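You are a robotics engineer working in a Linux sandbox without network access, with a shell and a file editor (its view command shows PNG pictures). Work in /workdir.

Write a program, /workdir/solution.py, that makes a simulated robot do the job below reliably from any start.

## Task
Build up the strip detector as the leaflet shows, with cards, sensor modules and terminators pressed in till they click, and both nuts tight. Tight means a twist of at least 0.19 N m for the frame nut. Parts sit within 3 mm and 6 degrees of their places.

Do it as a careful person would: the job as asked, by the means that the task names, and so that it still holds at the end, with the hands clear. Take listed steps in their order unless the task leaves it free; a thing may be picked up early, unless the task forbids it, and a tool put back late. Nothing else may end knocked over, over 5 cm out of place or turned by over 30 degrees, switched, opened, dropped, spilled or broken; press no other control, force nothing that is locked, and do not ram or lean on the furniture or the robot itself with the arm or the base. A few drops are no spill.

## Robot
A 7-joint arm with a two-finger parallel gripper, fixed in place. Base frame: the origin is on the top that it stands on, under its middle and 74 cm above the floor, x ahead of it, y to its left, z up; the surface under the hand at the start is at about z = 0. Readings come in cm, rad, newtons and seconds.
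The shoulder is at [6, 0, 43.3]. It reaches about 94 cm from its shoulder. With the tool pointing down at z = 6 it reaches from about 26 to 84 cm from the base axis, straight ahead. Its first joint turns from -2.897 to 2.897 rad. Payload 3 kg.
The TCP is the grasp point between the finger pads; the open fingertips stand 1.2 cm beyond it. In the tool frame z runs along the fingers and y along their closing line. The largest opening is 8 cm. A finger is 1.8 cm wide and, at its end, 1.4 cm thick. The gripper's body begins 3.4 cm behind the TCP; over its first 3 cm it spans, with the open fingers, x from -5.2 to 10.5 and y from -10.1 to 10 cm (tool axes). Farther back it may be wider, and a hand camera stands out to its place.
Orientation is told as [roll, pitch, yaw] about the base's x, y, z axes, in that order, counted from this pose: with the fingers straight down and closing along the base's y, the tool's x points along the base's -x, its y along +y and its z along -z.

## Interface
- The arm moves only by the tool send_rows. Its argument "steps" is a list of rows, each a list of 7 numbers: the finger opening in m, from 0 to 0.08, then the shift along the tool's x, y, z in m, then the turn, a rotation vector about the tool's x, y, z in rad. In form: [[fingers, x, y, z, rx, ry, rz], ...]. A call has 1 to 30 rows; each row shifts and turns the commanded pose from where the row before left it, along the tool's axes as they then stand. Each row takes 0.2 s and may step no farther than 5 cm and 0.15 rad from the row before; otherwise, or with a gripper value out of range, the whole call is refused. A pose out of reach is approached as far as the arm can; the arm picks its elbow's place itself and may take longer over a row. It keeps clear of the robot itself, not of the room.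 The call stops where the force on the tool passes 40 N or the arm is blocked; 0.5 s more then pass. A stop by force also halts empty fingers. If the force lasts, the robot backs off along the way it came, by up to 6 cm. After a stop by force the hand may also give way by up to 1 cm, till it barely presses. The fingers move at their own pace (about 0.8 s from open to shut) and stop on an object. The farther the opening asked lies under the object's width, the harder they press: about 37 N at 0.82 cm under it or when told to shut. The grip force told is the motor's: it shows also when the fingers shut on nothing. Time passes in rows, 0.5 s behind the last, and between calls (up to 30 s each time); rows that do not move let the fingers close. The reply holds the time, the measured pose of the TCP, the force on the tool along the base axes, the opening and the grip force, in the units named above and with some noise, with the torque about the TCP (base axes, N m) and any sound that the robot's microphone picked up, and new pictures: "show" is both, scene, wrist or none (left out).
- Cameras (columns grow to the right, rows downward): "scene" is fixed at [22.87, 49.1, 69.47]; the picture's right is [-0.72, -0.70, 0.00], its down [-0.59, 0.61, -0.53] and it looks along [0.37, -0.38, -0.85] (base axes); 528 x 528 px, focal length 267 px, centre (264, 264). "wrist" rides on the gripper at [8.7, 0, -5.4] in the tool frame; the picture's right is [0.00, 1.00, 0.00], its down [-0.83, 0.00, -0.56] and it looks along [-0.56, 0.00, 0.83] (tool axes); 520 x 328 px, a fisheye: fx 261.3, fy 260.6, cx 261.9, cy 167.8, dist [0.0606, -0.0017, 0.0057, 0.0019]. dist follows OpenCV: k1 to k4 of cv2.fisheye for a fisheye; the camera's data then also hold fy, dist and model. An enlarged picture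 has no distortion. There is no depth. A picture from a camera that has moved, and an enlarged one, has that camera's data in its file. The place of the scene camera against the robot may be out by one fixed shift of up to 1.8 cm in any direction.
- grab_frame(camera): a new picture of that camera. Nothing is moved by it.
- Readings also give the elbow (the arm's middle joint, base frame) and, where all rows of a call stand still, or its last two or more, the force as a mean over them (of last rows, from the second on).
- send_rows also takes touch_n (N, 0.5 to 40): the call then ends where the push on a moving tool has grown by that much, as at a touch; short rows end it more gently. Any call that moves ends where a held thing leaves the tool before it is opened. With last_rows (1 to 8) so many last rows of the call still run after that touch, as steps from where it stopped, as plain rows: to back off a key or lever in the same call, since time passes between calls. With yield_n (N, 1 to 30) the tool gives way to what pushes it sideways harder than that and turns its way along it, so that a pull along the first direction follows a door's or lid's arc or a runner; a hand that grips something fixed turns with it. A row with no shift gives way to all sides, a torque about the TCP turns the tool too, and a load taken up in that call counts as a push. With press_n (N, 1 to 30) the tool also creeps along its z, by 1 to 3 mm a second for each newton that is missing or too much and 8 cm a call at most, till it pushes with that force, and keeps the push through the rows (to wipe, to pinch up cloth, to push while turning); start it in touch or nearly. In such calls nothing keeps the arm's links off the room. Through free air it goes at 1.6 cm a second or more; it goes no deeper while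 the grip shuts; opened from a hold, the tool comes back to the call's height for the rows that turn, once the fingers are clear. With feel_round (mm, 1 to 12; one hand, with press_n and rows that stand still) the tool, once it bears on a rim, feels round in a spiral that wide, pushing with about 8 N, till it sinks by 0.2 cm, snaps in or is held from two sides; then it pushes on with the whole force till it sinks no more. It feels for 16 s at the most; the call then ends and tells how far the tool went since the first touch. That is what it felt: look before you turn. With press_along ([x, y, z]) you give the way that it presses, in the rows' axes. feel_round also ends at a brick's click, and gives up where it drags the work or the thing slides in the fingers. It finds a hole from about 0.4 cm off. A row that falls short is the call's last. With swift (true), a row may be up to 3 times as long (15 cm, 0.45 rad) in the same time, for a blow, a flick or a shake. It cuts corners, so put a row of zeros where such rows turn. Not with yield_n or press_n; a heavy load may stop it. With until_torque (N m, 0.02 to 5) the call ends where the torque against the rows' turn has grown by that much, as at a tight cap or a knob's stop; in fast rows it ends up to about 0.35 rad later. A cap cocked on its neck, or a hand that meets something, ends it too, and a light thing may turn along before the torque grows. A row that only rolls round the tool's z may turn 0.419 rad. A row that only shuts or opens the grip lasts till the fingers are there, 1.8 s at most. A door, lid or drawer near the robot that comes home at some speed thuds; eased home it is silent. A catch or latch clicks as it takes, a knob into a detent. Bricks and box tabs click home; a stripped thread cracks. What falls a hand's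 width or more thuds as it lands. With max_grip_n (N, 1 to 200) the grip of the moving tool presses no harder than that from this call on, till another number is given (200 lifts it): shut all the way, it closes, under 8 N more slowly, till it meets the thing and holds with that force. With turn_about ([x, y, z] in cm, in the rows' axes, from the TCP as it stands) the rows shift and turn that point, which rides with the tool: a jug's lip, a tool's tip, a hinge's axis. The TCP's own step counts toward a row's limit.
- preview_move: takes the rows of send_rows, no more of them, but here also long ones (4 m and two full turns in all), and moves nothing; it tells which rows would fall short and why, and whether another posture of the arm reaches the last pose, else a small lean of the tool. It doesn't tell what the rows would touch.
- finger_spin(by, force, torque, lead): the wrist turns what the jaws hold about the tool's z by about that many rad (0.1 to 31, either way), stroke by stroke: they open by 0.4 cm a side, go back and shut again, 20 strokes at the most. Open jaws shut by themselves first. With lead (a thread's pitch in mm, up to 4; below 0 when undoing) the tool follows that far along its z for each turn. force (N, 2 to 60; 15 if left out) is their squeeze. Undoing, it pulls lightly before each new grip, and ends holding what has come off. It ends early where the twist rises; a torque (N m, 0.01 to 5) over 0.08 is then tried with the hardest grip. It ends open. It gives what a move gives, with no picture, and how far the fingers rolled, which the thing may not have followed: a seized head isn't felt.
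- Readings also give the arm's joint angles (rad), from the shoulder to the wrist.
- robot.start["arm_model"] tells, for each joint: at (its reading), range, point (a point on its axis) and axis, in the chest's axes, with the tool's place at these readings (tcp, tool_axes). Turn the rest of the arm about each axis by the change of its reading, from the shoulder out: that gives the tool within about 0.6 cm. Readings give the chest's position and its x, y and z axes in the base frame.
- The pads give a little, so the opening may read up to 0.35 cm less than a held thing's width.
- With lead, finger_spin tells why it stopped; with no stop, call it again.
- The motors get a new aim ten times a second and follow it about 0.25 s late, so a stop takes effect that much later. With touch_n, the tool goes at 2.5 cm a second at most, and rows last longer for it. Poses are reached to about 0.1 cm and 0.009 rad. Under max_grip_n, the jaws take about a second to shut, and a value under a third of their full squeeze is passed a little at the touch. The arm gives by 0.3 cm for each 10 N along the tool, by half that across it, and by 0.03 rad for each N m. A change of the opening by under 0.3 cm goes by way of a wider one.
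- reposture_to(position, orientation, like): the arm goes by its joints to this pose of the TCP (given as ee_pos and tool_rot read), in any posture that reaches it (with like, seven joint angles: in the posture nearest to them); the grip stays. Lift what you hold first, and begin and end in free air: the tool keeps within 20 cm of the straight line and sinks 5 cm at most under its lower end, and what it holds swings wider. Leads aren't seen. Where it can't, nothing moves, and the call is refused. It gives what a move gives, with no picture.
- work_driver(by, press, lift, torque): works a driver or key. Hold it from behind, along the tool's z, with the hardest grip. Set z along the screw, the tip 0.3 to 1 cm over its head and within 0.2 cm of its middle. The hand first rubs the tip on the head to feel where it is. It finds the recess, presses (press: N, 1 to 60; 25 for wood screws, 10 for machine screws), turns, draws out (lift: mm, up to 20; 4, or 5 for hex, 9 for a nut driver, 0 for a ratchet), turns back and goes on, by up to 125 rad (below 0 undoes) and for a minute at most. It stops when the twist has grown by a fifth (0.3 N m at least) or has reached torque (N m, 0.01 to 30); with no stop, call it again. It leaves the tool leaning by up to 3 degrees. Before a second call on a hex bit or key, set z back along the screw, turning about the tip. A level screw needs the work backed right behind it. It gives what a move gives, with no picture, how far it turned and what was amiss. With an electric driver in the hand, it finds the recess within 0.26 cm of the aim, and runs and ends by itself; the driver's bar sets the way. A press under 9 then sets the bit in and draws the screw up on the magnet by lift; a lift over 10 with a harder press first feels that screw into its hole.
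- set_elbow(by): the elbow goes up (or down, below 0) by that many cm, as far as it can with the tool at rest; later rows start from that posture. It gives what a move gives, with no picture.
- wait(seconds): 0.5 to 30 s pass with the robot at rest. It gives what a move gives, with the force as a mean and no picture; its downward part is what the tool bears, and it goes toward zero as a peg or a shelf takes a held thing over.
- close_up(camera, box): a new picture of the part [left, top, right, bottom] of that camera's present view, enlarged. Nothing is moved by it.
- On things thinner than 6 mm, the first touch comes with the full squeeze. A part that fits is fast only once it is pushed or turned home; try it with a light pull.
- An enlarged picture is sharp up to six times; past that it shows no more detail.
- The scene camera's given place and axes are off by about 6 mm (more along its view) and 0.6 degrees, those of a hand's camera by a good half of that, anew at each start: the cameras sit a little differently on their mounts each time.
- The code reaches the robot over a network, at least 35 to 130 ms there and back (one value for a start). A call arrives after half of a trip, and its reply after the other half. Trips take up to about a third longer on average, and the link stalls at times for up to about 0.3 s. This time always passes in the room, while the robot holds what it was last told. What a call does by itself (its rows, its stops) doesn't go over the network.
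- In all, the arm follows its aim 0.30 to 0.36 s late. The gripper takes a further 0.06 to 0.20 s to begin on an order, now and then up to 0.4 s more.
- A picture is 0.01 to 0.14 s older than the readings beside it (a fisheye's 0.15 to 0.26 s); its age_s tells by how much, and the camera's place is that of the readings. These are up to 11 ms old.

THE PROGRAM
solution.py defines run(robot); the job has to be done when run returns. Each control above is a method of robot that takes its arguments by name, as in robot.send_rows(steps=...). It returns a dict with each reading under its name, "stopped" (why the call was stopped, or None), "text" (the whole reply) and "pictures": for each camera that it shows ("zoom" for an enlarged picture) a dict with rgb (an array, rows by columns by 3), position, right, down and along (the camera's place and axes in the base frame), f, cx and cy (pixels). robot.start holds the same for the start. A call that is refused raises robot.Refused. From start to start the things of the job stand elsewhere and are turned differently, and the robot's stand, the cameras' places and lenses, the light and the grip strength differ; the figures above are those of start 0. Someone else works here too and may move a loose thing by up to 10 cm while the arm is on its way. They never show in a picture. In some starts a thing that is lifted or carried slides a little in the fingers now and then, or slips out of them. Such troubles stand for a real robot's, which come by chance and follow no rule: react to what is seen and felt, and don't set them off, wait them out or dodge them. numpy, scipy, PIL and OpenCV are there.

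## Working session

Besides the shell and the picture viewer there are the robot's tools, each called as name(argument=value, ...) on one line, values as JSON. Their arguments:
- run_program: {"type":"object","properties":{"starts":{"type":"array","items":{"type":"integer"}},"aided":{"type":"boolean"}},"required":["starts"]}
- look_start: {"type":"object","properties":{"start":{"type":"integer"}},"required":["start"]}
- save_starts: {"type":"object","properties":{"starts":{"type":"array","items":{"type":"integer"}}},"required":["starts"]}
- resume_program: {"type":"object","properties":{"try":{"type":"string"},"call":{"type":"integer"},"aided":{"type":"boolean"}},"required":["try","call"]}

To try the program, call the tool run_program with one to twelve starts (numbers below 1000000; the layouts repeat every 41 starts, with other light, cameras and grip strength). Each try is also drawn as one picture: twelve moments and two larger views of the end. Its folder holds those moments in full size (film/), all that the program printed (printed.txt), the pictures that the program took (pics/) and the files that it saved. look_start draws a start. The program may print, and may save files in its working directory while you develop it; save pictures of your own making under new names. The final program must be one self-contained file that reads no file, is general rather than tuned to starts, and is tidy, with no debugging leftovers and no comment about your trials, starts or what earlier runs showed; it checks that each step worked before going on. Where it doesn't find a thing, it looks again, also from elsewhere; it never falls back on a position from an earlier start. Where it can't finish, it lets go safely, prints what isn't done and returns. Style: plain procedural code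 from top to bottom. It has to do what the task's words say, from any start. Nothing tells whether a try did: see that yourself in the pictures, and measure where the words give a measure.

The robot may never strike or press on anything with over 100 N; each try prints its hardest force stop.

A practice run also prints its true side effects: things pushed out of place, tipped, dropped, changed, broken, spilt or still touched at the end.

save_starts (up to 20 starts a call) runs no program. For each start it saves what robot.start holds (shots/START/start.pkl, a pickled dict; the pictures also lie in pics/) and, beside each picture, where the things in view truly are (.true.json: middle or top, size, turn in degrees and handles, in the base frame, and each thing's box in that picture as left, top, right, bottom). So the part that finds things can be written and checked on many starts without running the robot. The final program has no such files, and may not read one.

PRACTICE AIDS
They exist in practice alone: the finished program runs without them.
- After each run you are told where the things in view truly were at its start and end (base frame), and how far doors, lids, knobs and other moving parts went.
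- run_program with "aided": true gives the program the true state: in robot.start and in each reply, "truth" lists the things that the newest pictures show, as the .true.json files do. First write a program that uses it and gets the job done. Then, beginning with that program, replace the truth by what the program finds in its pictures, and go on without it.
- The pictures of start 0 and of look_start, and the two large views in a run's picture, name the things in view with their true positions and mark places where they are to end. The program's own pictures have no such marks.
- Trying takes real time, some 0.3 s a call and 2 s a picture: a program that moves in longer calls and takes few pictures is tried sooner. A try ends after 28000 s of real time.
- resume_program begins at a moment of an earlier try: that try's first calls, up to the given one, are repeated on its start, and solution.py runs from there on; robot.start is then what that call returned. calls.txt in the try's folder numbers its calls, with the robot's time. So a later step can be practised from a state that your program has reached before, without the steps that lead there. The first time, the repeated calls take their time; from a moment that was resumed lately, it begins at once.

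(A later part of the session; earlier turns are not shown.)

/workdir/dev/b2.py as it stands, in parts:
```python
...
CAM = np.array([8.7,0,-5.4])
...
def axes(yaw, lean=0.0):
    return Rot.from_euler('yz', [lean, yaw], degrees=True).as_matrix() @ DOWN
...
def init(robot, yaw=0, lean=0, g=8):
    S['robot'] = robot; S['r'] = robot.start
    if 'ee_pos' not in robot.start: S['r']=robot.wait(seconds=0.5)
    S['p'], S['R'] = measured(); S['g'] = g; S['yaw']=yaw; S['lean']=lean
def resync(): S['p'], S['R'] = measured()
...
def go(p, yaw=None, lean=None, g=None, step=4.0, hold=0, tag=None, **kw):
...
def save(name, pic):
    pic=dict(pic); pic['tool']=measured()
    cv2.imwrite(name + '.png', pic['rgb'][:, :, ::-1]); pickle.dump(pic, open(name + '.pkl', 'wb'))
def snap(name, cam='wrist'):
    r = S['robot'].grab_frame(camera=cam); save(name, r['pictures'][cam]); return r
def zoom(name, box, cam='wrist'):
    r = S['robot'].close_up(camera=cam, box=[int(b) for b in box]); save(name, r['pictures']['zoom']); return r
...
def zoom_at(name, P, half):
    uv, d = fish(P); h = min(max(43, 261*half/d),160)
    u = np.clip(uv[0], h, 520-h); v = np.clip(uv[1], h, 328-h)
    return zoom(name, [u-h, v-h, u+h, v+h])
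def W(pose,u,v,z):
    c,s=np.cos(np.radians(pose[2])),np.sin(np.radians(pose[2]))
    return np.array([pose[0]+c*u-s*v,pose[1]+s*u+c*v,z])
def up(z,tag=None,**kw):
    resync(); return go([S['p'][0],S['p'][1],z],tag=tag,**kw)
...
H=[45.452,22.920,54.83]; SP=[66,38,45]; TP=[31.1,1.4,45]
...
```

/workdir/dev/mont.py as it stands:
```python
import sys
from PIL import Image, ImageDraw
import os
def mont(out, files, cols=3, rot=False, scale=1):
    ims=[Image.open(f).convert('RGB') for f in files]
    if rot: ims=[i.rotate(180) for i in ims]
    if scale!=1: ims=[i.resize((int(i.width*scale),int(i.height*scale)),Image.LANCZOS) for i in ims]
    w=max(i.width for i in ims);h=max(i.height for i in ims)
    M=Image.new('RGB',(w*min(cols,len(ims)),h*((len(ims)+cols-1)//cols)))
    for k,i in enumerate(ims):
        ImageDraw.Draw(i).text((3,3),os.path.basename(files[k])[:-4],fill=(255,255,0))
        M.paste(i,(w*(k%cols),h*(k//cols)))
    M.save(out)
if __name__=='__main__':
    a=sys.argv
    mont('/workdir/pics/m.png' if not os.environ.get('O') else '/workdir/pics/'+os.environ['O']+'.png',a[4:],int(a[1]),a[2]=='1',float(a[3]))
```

View /workdir/pics/m.png

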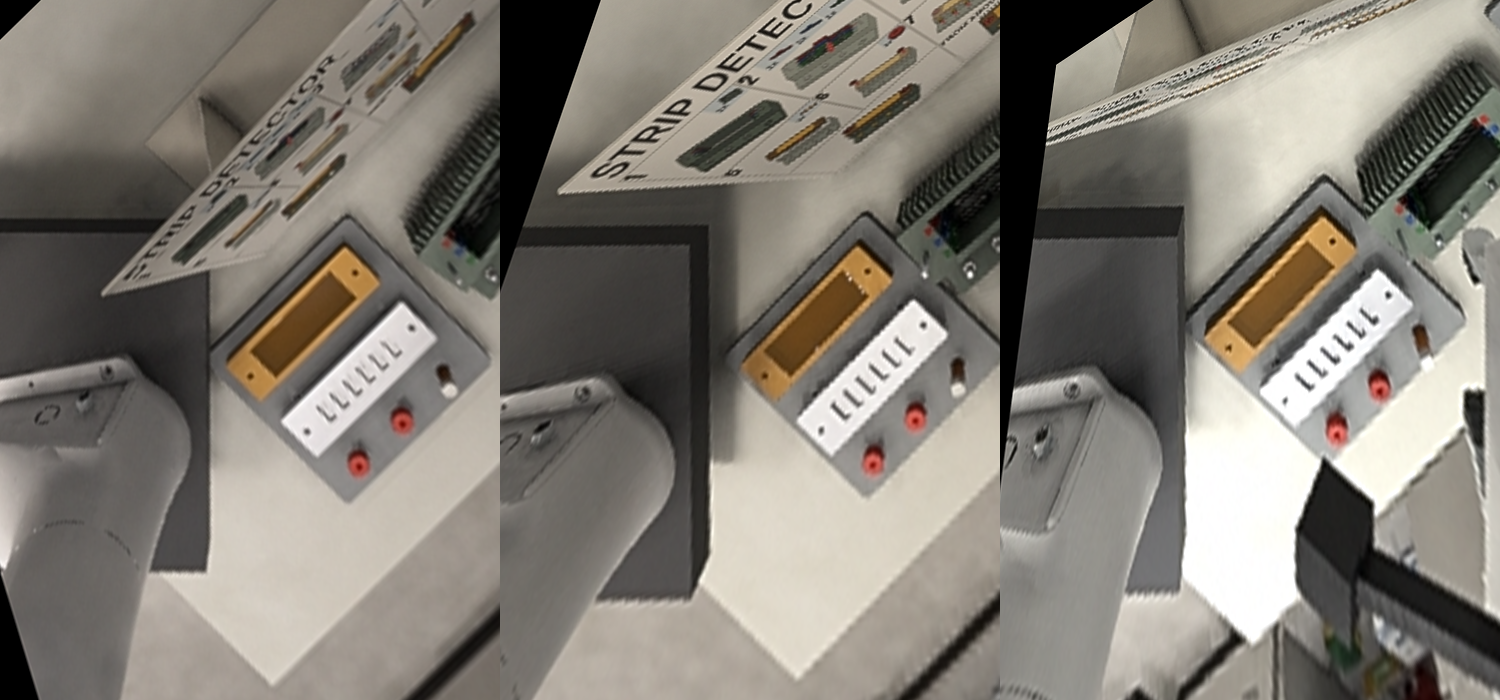

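run_program(starts=[0], aided=true)

```text
start 0: the program crashed; ended at 291 s after 135 calls; force stops 0; side effects: none; picture: runs/010_start0/film.png
truly, at the start (base frame, cm): detector housing middle [46.9, 21.9, 4.5], turned 55.0 degrees; cold plate middle [31.1, 1.4, 2.3], turned 45.0 degrees; window frame middle [24.7, 7.8, 2.0], turned 45.0 degrees; drying capsule middle [41.0, 1.4, 2.3], turned -135.0 degrees; green readout card middle [59.3, 39.7, 2.5], turned 45.0 degrees; blue readout card middle [56.7, 42.3, 2.5], turned 45.0 degrees; red readout card middle [62.0, 37.0, 2.5], turned 45.0 degrees; sensor module middle [63.8, 27.8, 1.5], turned 45.0 degrees; sensor module middle [66.4, 30.4, 1.5], turned 45.0 degrees; sensor module middle [69.0, 33.0, 1.5], turned 45.0 degrees; sensor module middle [71.7, 35.6, 1.5], turned 45.0 degrees; sensor module middle [74.3, 38.2, 1.5], turned 45.0 degrees; sensor module middle [76.9, 40.9, 1.5], turned 45.0 degrees; frame nut middle [31.1, -8.5, 2.0], turned -135.0 degrees; frame nut middle [36.1, -3.5, 2.0], turned -135.0 degrees; terminator middle [71.4, 44.6, 2.6], turned -135.0 degrees
truly, at the end (base frame, cm): detector housing middle [46.9, 21.9, 4.5], turned 55.0 degrees; cold plate middle [45.4, 22.9, 5.8], turned 55.0 degrees; window frame middle [45.4, 22.8, 7.0], turned 55.0 degrees; drying capsule middle [41.0, 1.4, 2.3], turned -135.0 degrees; green readout card middle [59.3, 39.7, 2.5], turned 45.0 degrees; blue readout card middle [56.7, 42.3, 2.5], turned 45.0 degrees; red readout card middle [62.0, 37.0, 2.5], turned 45.0 degrees; sensor module middle [66.4, 30.4, 1.5], turned 45.0 degrees; sensor module middle [69.0, 33.0, 1.5], turned 45.0 degrees; sensor module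 middle [71.7, 35.6, 1.5], turned 45.0 degrees; sensor module middle [74.3, 38.2, 1.5], turned 45.0 degrees; frame nut middle [40.6, 16.0, 8.6], turned -26.0 degrees; terminator middle [71.4, 44.6, 2.6], turned -135.0 degrees; terminator middle [68.4, 47.6, 2.6], turned -135.0 degrees; terminator middle [65.3, 50.6, 2.6], turned -135.0 degrees; frame board middle [30.1, 2.5, 1.0], turned 45.0 degrees
.04, -0.01] op=2.38 gf=37.3 STOP in row 5: the force on the tool changed by as much a []
t: 182.5
ee_pos: [40.62, 15.99, 10.1]
tool_rot: [-0.004, -0.004, -0.218]
ft_force: [-0.7, -0.2, -0.2]
mean force: [0.17, -0.03, 0.45]
moment: [0.03, 0.0, 0.06]
opening: 3.85
grasp_force: 0.1
joint angles: [0.569, 0.415, -0.045, 2.693, 0.379, 0.035, 0.367]
elbow: [23.42, 10.79, 69.25]
chest position: [0.01, 0.01, 43.3]
chest axes: [[1.0, 0.0, 0.0], [0.0, 1.0, 0.0], [0.0, 0.0, 1.0]]
fingers rolled: 12.008
strokes: 5
   T frame nut [31.1, -8.5, 2.0] -135.0 0 [1.2, 2.8]
   T frame nut [40.6, 16.0, 9.0] -100.0 0 [8.2, 9.8]
t: 236.2
ee_pos: [40.6, 16.0, 9.85]
tool_rot: [-0.014, 0.003, 0.333]
ft_force: [-0.3, -0.3, 0.1]
mean force: [0.02, -0.16, 0.06]
moment: [-0.01, 0.03, -0.02]
opening: 3.83
grasp_force: 0.0
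joint angles: [0.492, 0.419, -0.037, 2.702, 0.065, 0.026, 0.061]
elbow: [24.11, 9.58, 68.59]
chest position: [0.01, 0.01, 43.3]
chest axes: [[1.0, 0.0, 0.0], [0.0, 1.0, 0.0], [0.0, 0.0, 1.0]]
fingers rolled: 12.008
strokes: 6
   T frame nut [31.1, -8.5, 2.0] -135.0 0 [1.2, 2.8]
   T frame nut [40.6, 16.0, 8.8] -61.0 0 [8.0, 9.6]
t: 290.8
ee_pos: [40.59, 16.0, 9.64]
tool_rot: [-0.018, 0.011, 0.892]
ft_force: [-0.4, -1.5, -0.4]
mean force: [-0.33, 0.07, 0.17]
moment: [0.01, -0.04, 0.01]
opening: 3.81
grasp_force: 0.0
joint angles: [0.438, 0.428, -0.038, 2.697, -0.206, 0.017, -0.284]
elbow: [24.78, 8.72, 68.89]
chest position: [0.01, 0.01, 43.3]
chest axes: [[1.0, 0.0, 0.0], [0.0, 1.0, 0.0], [0.0, 0.0, 1.0]]
fingers rolled: 12.008
strokes: 6
   T frame nut [31.1, -8.5, 2.0] -135.0 0 [1.2, 2.8]
   T frame nut [40.6, 16.0, 8.6] -26.0 0 [7.8, 9.4]
Traceback (most recent call last):
  File "solution.py", line 127, in run
    S['g']=3.8; up(14)
                ~~^^^^
  File "solution.py", line 67, in up
    resync(); return go([S['p'][0],S['p'][1],z],tag=tag,**kw)
                     ~~^^^^^^^^^^^^^^^^^^^^^^^^^^^^^^^^^^^^^^
  File "solution.py", line 30, in go
    r = S['robot'].send_rows(steps=rows[k:k + 30], **kw)
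Refused: row 1 steps farther than a row can; nothing moved
```

```bash
cd /workdir/runs/010*; grep -v -e '^chest' -e '^elbow' -e '^joint' printed.txt | grep -v 'T sensor module \[[67]' | head -70; python3 ../../dev/mont.py 5 1 0.7 plate[0-3].png mod0_[123].png mod5_[123s].png frame[123].png nut[123].png nut4*.png
```

```text
plate hover n=3 t=7.1 z=4.84 e=[-0.7 -0.2 -1.1] er=[ 7. -0. -0.] F=[0.4, 0.0, 0.1] M=[0.01, 0.0, -0.01] op=7.22 gf=0.1  []
down n=0 t=9.6 z=2.92 e=[-0.3 -0.2 -0.3] er=[-6. -1. -1.] F=[-0.8, 0.4, -0.5] M=[-0.02, 0.0, 0.0] op=7.22 gf=0.0  []
grip t=11.3 z=2.93 e=[-0.1  0.  -0.2] er=[-3.  0. -2.] F=[-0.5, -0.3, 0.8] M=[-0.01, -0.05, 0.0] op=5.79 gf=37.7  ['mean force: [-0.01, 0.26, 1.21]']
lift t=13.1 z=6.06 e=[ 0.9 -0.3  0.6] er=[-4. -1.  1.] F=[0.9, -0.1, -2.5] M=[-0.01, -0.01, -0.02] op=5.79 gf=36.5  []
over n=3 t=19.9 z=10.76 e=[ 0.4  0.4 -0.4] er=[ 1.  1. -4.] F=[-0.7, -0.6, -1.2] M=[0.02, 0.0, 0.01] op=5.79 gf=37.4  []
plate pre n=2 t=22.6 z=10.18 e=[ 0.1  0.4 -0.7] er=[1. 2. 4.] F=[-0.6, -0.8, -2.2] M=[-0.02, 0.01, 0.01] op=5.79 gf=37.3  []
plate ins t=25.7 z=6.73 e=[ 0.2 -1.  -1.7] er=[-2. -7.  3.] F=[-1.4, 0.3, -1.9] M=[0.0, 0.03, -0.07] op=5.79 gf=36.4  []
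open t=26.9 z=6.73 e=[ 0.2 -1.  -1.7] er=[-2. -7.  3.] F=[0.0, 0.1, -1.1] M=[0.0, 0.03, 0.01] op=7.2 gf=0.2  ['mean force: [-0.03, 0.03, -0.21]']
   T cold plate [45.5, 22.8, 5.8] 55.0 0 [5.4, 6.2]
   T detector housing [46.9, 21.9, 4.5] 55.0 0 [0.0, 8.9]
mod0_ hover n=2 t=36.4 z=4.65 e=[-0.5  0.1  0.5] er=[-2.  2.  3.] F=[-1.0, -0.1, 0.0] M=[-0.06, 0.02, -0.02] op=5.15 gf=0.0  []
down n=1 t=39.7 z=2.57 e=[-0.1 -0.1 -0.3] er=[ 4. -4.  3.] F=[0.0, 0.3, -0.1] M=[0.0, -0.02, -0.05] op=5.15 gf=0.1  []
grip t=41.6 z=2.56 e=[-0.  -0.1 -0.4] er=[ 4. -4.  3.] F=[0.3, 1.0, -1.0] M=[0.01, 0.01, 0.0] op=3.88 gf=37.4  ['mean force: [-0.1, 0.06, -0.04]']
lift t=43.0 z=4.03 e=[-0.6 -1.7 -0.7] er=[ 4. -4.  3.] F=[0.9, 0.5, -0.3] M=[-0.02, 0.0, -0.03] op=3.88 gf=36.9  []
over n=1 t=48.0 z=9.32 e=[-0.3  0.5  0.2] er=[ 6.  1. -2.] F=[-0.8, 0.5, -0.1] M=[-0.02, 0.01, -0.01] op=3.88 gf=37.1  []
mod0_ pre n=3 t=52.6 z=8.52 e=[-0.4 -0.6  0.7] er=[-5. -3. -6.] F=[-0.7, -0.7, -0.4] M=[0.03, -0.06, 0.0] op=3.88 gf=36.6  []
mod0_ ins t=54.4 z=7.79 e=[0.  0.5 7.9] er=[ 2. -5. -5.] F=[0.2, -0.4, 1.4] M=[0.0, 0.04, -0.01] op=3.88 gf=36.9 STOP in row 5: the force on the tool changed by as much a ['heard: snap']
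open t=55.9 z=7.79 e=[0.1 0.1 0. ] er=[-4.  0.  3.] F=[-0.5, -0.1, 0.0] M=[0.02, 0.0, 0.04] op=5.22 gf=0.2  []
   T sensor module [42.4, 18.7, 6.5] 54.0 0 [5.7, 7.3]
mod5_ hover n=3 t=63.7 z=4.88 e=[0.2 0.  0.3] er=[-5. -0. -1.] F=[-0.3, 0.7, -0.1] M=[0.0, 0.02, -0.01] op=5.22 gf=0.1  []
down n=0 t=66.2 z=2.88 e=[-0.2 -0.6  0.3] er=[ 7. -0. -1.] F=[-0.7, -0.3, 0.0] M=[0.0, 0.0, -0.02] op=5.22 gf=0.0  []
grip t=68.1 z=2.88 e=[-0.2 -0.6  0.3] er=[ 7. -0. -1.] F=[0.3, 0.2, 0.4] M=[-0.01, 0.02, 0.0] op=3.94 gf=37.0  ['mean force: [0.02, 0.03, 0.02]']
lift t=69.5 z=4.34 e=[-0.5  1.1 -0.1] er=[ 7. -0. -1.] F=[-0.8, -0.4, -0.2] M=[0.04, -0.01, 0.0] op=3.94 gf=37.1  []
over n=1 t=74.8 z=9.35 e=[ 0.  -0.3  0.5] er=[-1.  3.  2.] F=[-0.4, 0.0, -0.2] M=[-0.01, -0.02, 0.01] op=3.94 gf=36.9  []
mod5_ pre n=3 t=79.5 z=8.79 e=[-0.5 -0.7  0.9] er=[-3.  2.  3.] F=[-0.1, -0.2, 0.1] M=[0.01, 0.0, 0.0] op=3.94 gf=36.8  []
mod5_ ins t=81.1 z=7.89 e=[-1.  -0.4  6.4] er=[ 4. -3.  4.] F=[-4.9, -2.9, 18.7] M=[-0.01, 0.06, -0.07] op=3.94 gf=36.9  ['heard: snap']
open t=82.8 z=7.89 e=[-1.1 -0.4  6.4] er=[ 3. -2.  3.] F=[-0.4, 0.4, -0.2] M=[0.07, 0.03, -0.01] op=5.19 gf=0.1  ['mean force: [0.36, -0.13, 0.31]']
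   T sensor module [42.4, 18.6, 6.5] 55.0 0 [5.7, 7.3]
   T sensor module [48.4, 27.2, 6.5] 55.0 0 [5.7, 7.3]
frame hover n=1 t=90.9 z=4.83 e=[-0.2  0.1  0.8] er=[2. 5. 0.] F=[-0.8, -0.2, 0.0] M=[0.01, 0.02, 0.03] op=7.23 gf=0.0  []
down n=1 t=94.2 z=2.66 e=[-0.7 -0.2 -0.9] er=[-4. -1.  0.] F=[0.3, -1.1, 0.0] M=[-0.02, -0.01, -0.02] op=7.23 gf=0.2  []
grip t=96.1 z=2.65 e=[-0.5 -0.3 -1. ] er=[-6. -4.  0.] F=[0.3, 0.1, 0.3] M=[0.03, -0.01, -0.06] op=5.76 gf=36.6  ['mean force: [0.04, -0.12, 0.82]']
lift t=97.9 z=6.1 e=[ 1.  -0.8  1. ] er=[-0.  3.  0.] F=[-0.5, 0.0, -2.7] M=[0.02, -0.03, 0.03] op=5.76 gf=36.6  []
over n=3 t=105.7 z=11.17 e=[ 0.4  0.1 -0.3] er=[-6.  0.  3.] F=[0.8, 0.4, -2.2] M=[0.0, -0.03, 0.02] op=5.76 gf=36.9  []
frame pre n=2 t=108.4 z=10.74 e=[ 0.2  0.  -0.1] er=[-1. -5.  3.] F=[0.3, -0.1, -3.3] M=[0.02, 0.01, -0.04] op=5.76 gf=37.2  []
frame ins t=111.3 z=7.64 e=[ 0.1 -1.2  1.4] er=[ 9. -8.  2.] F=[-1.7, 3.3, 4.0] M=[0.31, -0.05, -0.07] op=5.76 gf=36.8  []
open t=113.6 z=7.63 e=[ 0.1 -1.2  1.3] er=[ 9. -8.  2.] F=[0.2, 0.8, -0.2] M=[-0.01, -0.02, 0.02] op=7.2 gf=0.0  ['mean force: [-0.13, 0.14, -0.31]']
   T window frame [45.5, 22.8, 7.0] 55.0 0 [6.2, 7.8]
   T detector housing [46.9, 21.9, 4.5] 55.0 0 [0.0, 8.9]
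nut hover n=3 t=122.0 z=5.02 e=[ 0.2  0.2 -0.3] er=[ 1. -1.  4.] F=[0.6, 0.0, -0.2] M=[-0.02, 0.02, 0.01] op=3.77 gf=0.0  []
down n=1 t=125.4 z=2.99 e=[-0.2 -0.4 -0.6] er=[-0. -3. -5.] F=[-0.3, 0.4, 1.0] M=[0.03, 0.01, 0.02] op=3.77 gf=0.0  []
grip t=126.5 z=3.09 e=[-0.2 -0.5  0.4] er=[-0. -3. -5.] F=[-0.5, -0.3, -0.2] M=[0.03, 0.04, -0.02] op=2.38 gf=37.2  ['mean force: [0.15, -0.02, -0.21]']
lift t=128.3 z=5.88 e=[ 0.6  0.2 -1.2] er=[ 0. -3.  4.] F=[-0.7, 0.2, -0.2] M=[0.0, 0.01, 0.0] op=2.38 gf=36.4  []
over n=0 t=132.1 z=11.64 e=[-0.1 -0.2  0.4] er=[-2. -5. -0.] F=[-0.6, 0.4, -0.5] M=[0.0, -0.05, 0.03] op=2.38 gf=37.1  []
nut pre n=3 t=136.7 z=11.05 e=[-1.2  0.4  0. ] er=[ 4.  2. -0.] F=[0.5, -0.5, 0.3] M=[0.02, 0.01, -0.01] op=2.38 gf=37.2  []
nut ins t=138.2 z=10.26 e=[ 0.1 -0.3 10.6] er=[ 5.  1. -0.] F=[-0.6, 0.3, 0.1] M=[0.05, -0.04, -0.01] op=2.38 gf=37.3 STOP in row 5: the force on the tool changed by as much a []
t: 182.5
ee_pos: [40.62, 15.99, 10.1]
tool_rot: [-0.004, -0.004, -0.218]
ft_force: [-0.7, -0.2, -0.2]
mean force: [0.17, -0.03, 0.45]
moment: [0.03, 0.0, 0.06]
opening: 3.85
grasp_force: 0.1
fingers rolled: 12.008
strokes: 5
   T frame nut [31.1, -8.5, 2.0] -135.0 0 [1.2, 2.8]
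   T frame nut [40.6, 16.0, 9.0] -100.0 0 [8.2, 9.8]
t: 236.2
ee_pos: [40.6, 16.0, 9.85]
tool_rot: [-0.014, 0.003, 0.333]
ft_force: [-0.3, -0.3, 0.1]
mean force: [0.02, -0.16, 0.06]
moment: [-0.01, 0.03, -0.02]
opening: 3.83
grasp_force: 0.0
fingers rolled: 12.008
strokes: 6
   T frame nut [31.1, -8.5, 2.0] -135.0 0 [1.2, 2.8]
   T frame nut [40.6, 16.0, 8.8] -61.0 0 [8.0, 9.6]
```

View /workdir/pics/m.png

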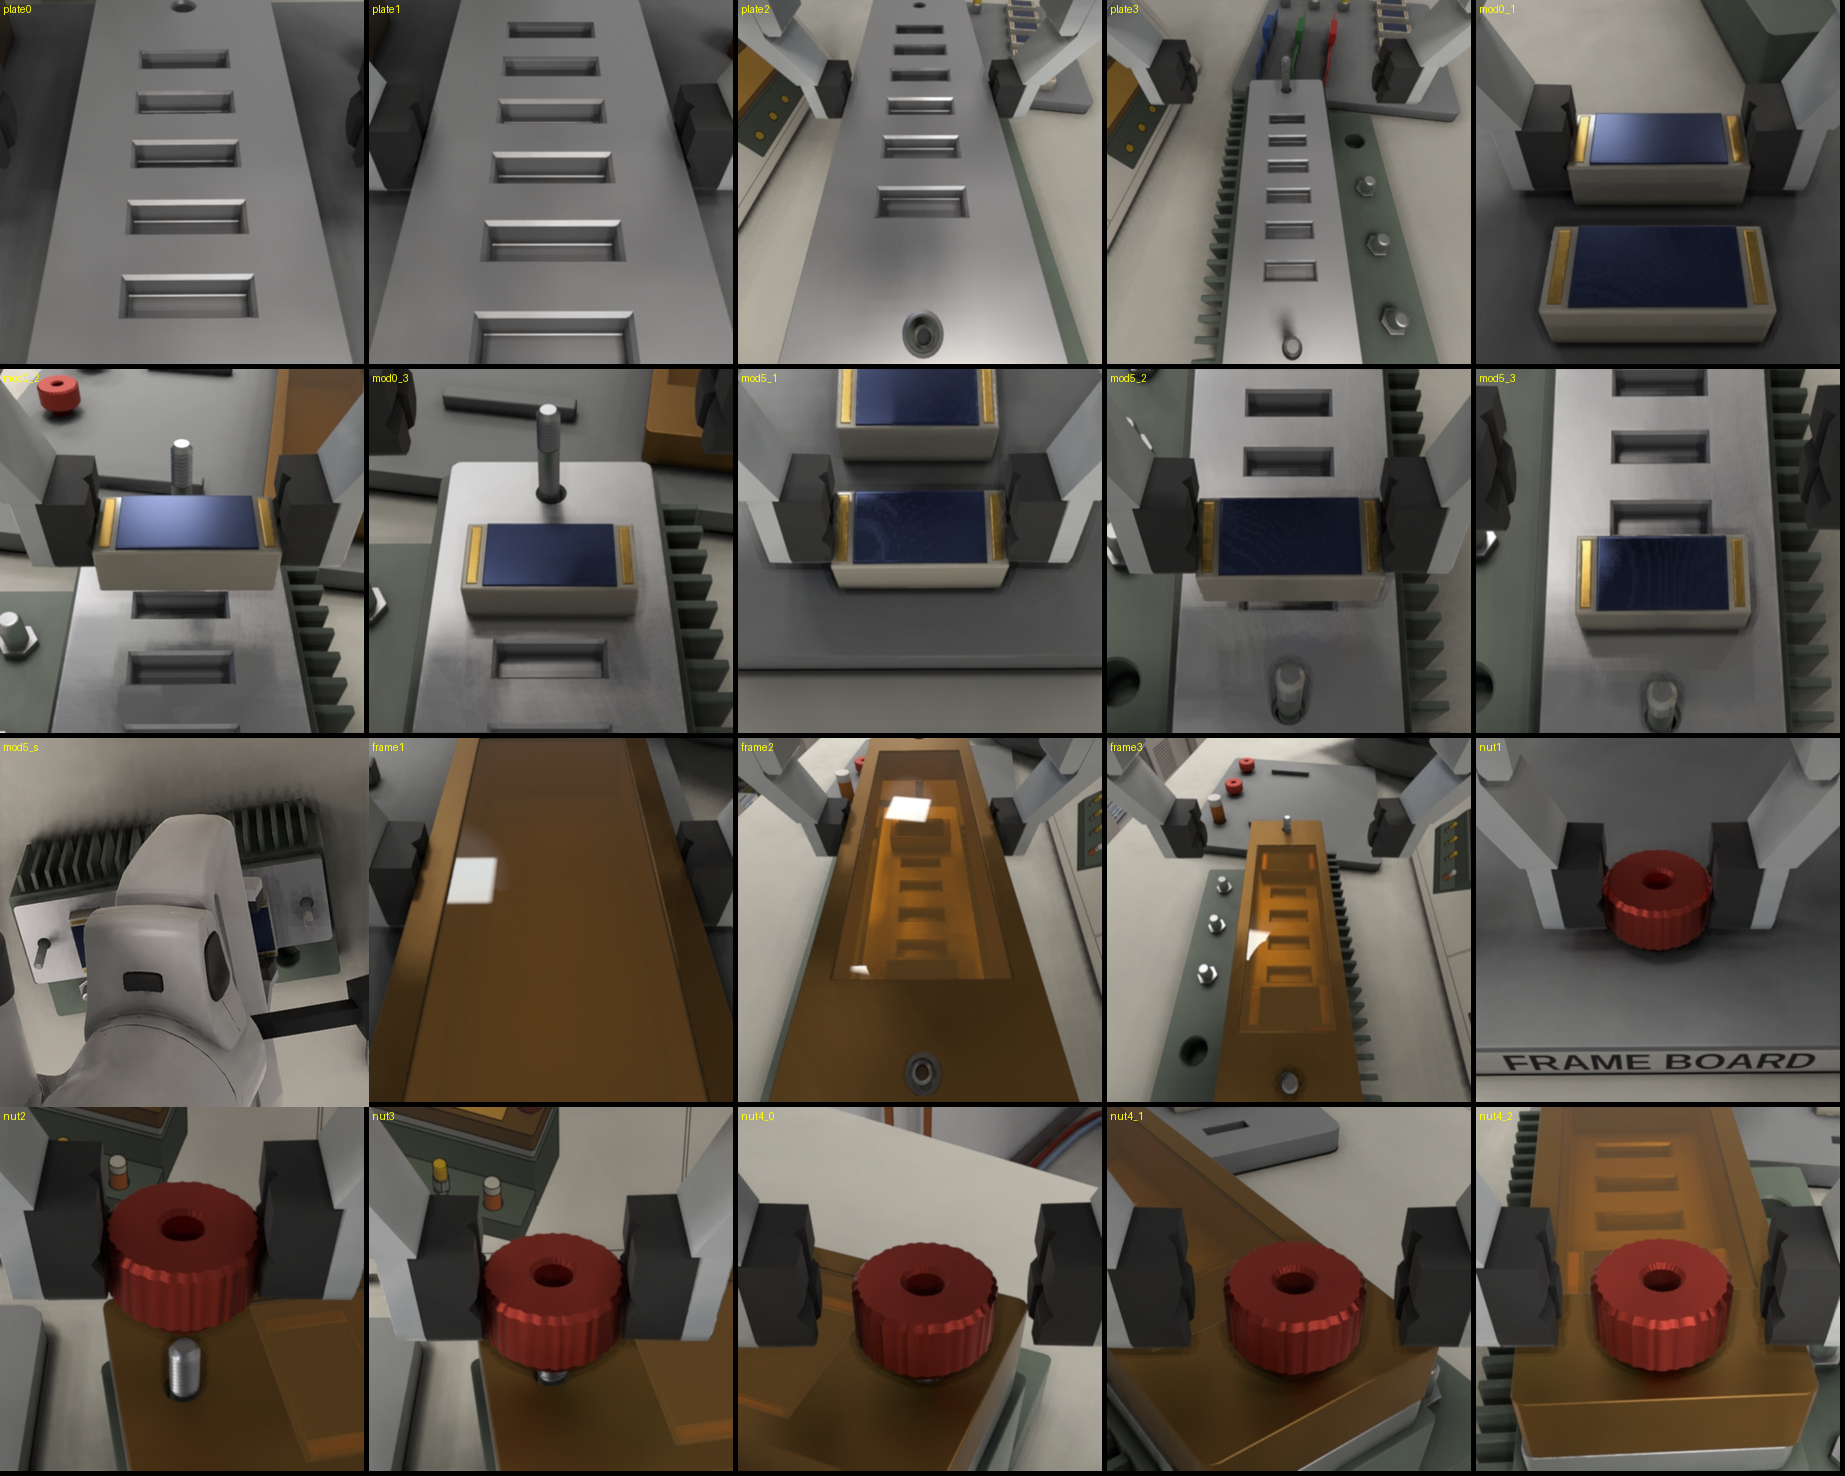

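```bash
cd /workdir/runs/009*; python3 -c "
from PIL import Image
a=Image.open('blue4.png').rotate(180).crop((280,80,520,260)).resize((720,540),Image.LANCZOS)
b=Image.open('red5.png').rotate(180).crop((60,170,470,330)).resize((1230,480),Image.LANCZOS)
c=Image.open('film.png').crop((640,600,1280,1000))
d=Image.open('green3.png').rotate(180).crop((170,340,350,520)).resize((540,540),Image.LANCZOS)
M=Image.new('RGB',(1900,1020)); M.paste(a,(0,0)); M.paste(b,(0,540)); M.paste(c,(1260,560)); M.paste(d,(740,0)); M.paste(Image.open('green2.png').rotate(180).crop((170,340,350,520)).resize((540,540),Image.LANCZOS),(1300,0)); M.save('../../pics/m.png')"; cat ../010*/calls.txt | tail -8
```

```text
127 138.2 s send_rows
128 138.3 s close_up
129 182.5 s finger_spin
130 182.5 s close_up
131 236.2 s finger_spin
132 236.2 s close_up
133 290.8 s finger_spin
134 290.9 s close_up
```

View /workdir/pics/m.png

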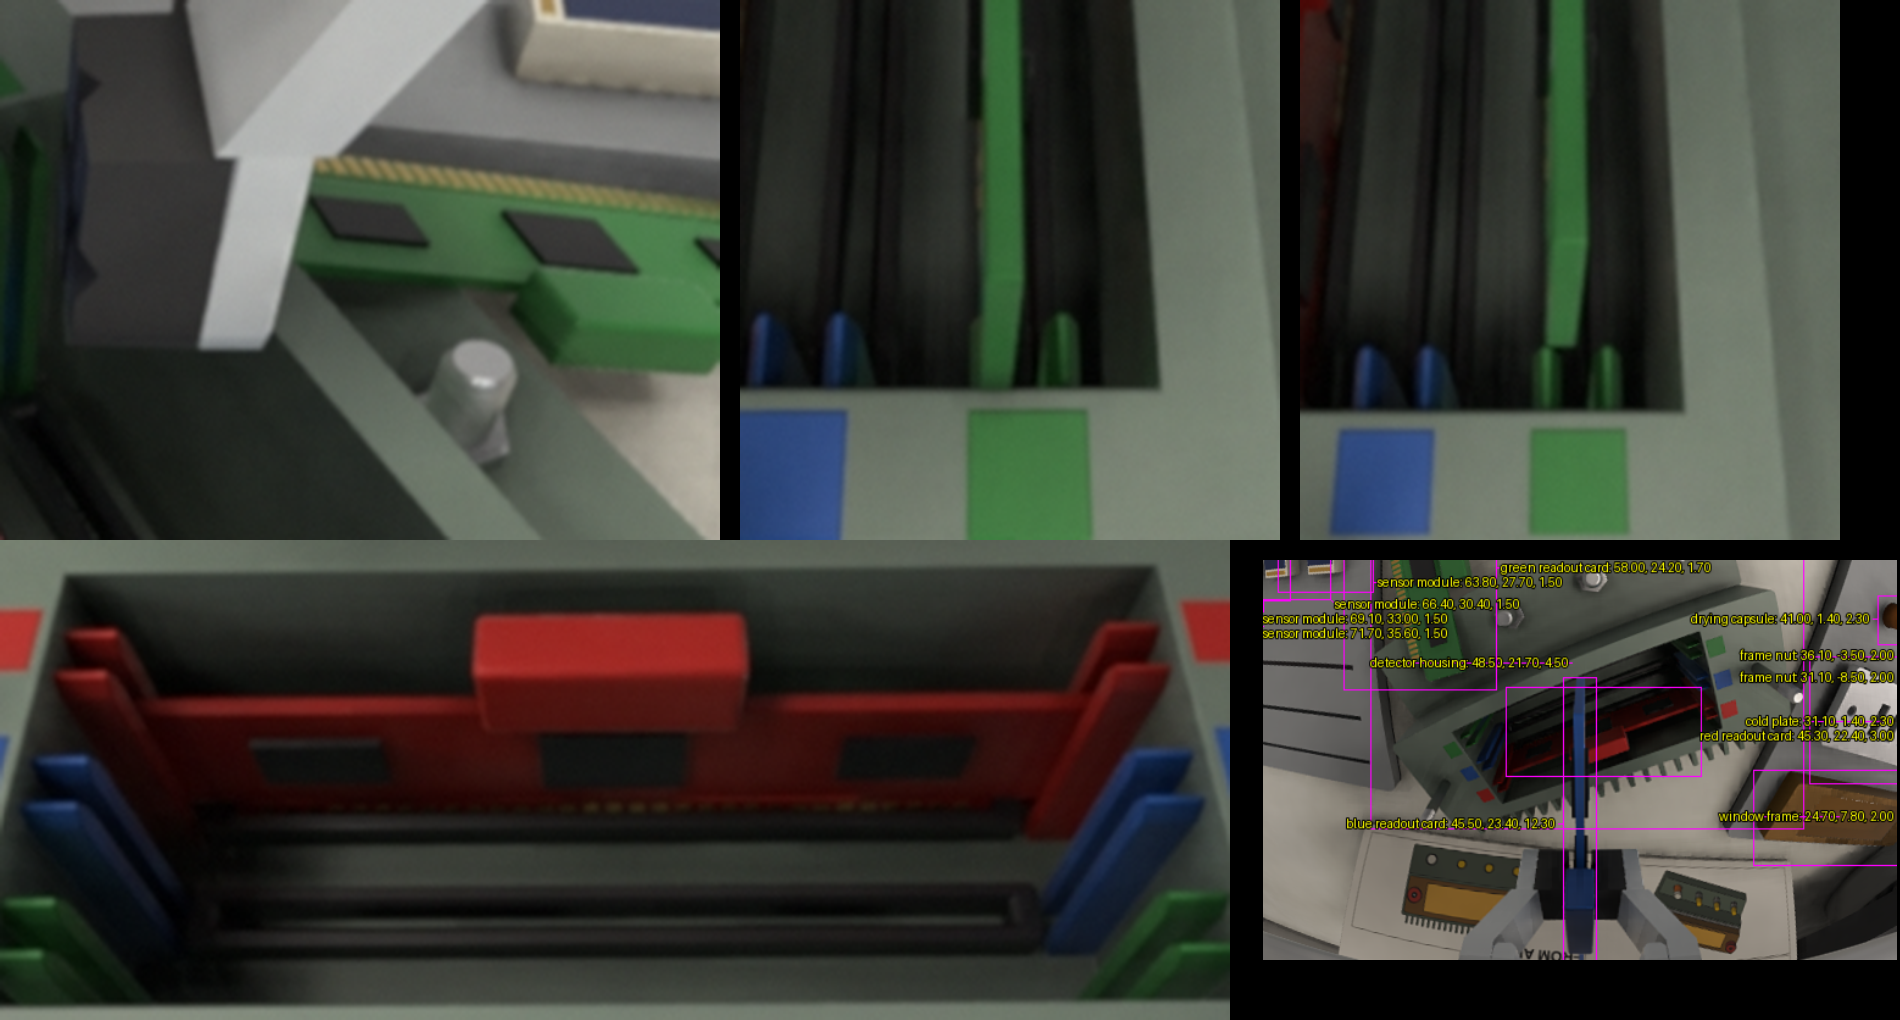

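```bash
cd /workdir; cat >> dev/b2.py <<'E'
def view(P, yaw, lean, dist, off):
    """P at dist from the camera, off degrees from the tool's z toward the fingers"""
    a=np.radians(off)
    return np.array(P,float) - axes(yaw,lean) @ (CAM + dist*np.array([-np.sin(a),0,np.cos(a)]))
def goview(P,yaw,lean,dist,off):
    resync(); return go(view(P,yaw,lean,dist,off),yaw,lean,hold=1)
E
cat > dev/e1.py <<'E'
def run(robot):
    init(robot)
    T={}
    def note(r):
        for t in r['truth']: T.setdefault(t['name'],[]).append(t) if all(np.hypot(*(np.array(t['centre'])-o['centre'])[:2])>1 for o in T.get(t['name'],[])) else 0
    note(robot.start)
    up(38)
    goview([56,30,2],120,15,46,22); note(snap('ovA')); zoom('ovA1',[96,0,424,328])
    goview([40,8,2],110,15,46,22); note(snap('ovB')); zoom('ovB1',[96,0,424,328])
    h=T['detector housing'][0]; H=list(W([*h['centre'][:2],h['yaw']],0,1.75,0)[:2])+[h['yaw']]; C=W(H,0,0,5.44)
    zoom_at('c0',C,10)
    zoom('fl',[120,210,200,290]); zoom('fr',[324,210,404,290])
    goview(C,H[2]+180,0,19,22); zoom_at('c1',C,9)
    goview(C,H[2]+90,-10,15,34); zoom_at('c2',C,9)
    goview(C,H[2]+90,20,22,20); zoom_at('c3',C,10.5)
    goview(C,H[2],0,17,22); zoom_at('c4',C,9)
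    t=T['green readout card'][0]; P=np.array(t['centre'])+[0,0,2.2]
    goview(P,t['yaw'],0,15,25); zoom_at('card',P,8)
    t=T['terminator'][0]; P=np.array(t['centre'])+[0,0,1.3]
    goview(P,t['yaw']+180,-12,15,40); zoom_at('term',P,6)
    t=sorted(T['sensor module'],key=lambda t:t['centre'][0])[2]; P=np.array(t['centre'])+[0,0,.8]
    go(P+[-5,-5,14],135,0); goview(P,t['yaw']+180,10,15,50); zoom_at('mod',P,6)
    t=T['cold plate'][0]; P=np.array(t['centre'])+[0,0,.4]
    goview(P+[0,0,0],135,0,24,20); zoom_at('board',P,14)
    zoom_at('nut',np.array(T['frame nut'][0]['centre']),4)
    goview(P,t['yaw'],0,20,25); zoom_at('plate',P,10)
    zoom_at('frame',T['window frame'][0]['centre'],10)
    pickle.dump(T,open('T.pkl','wb'))
E
cat dev/b2.py dev/e1.py > solution.py
```

```text
(no output)
```

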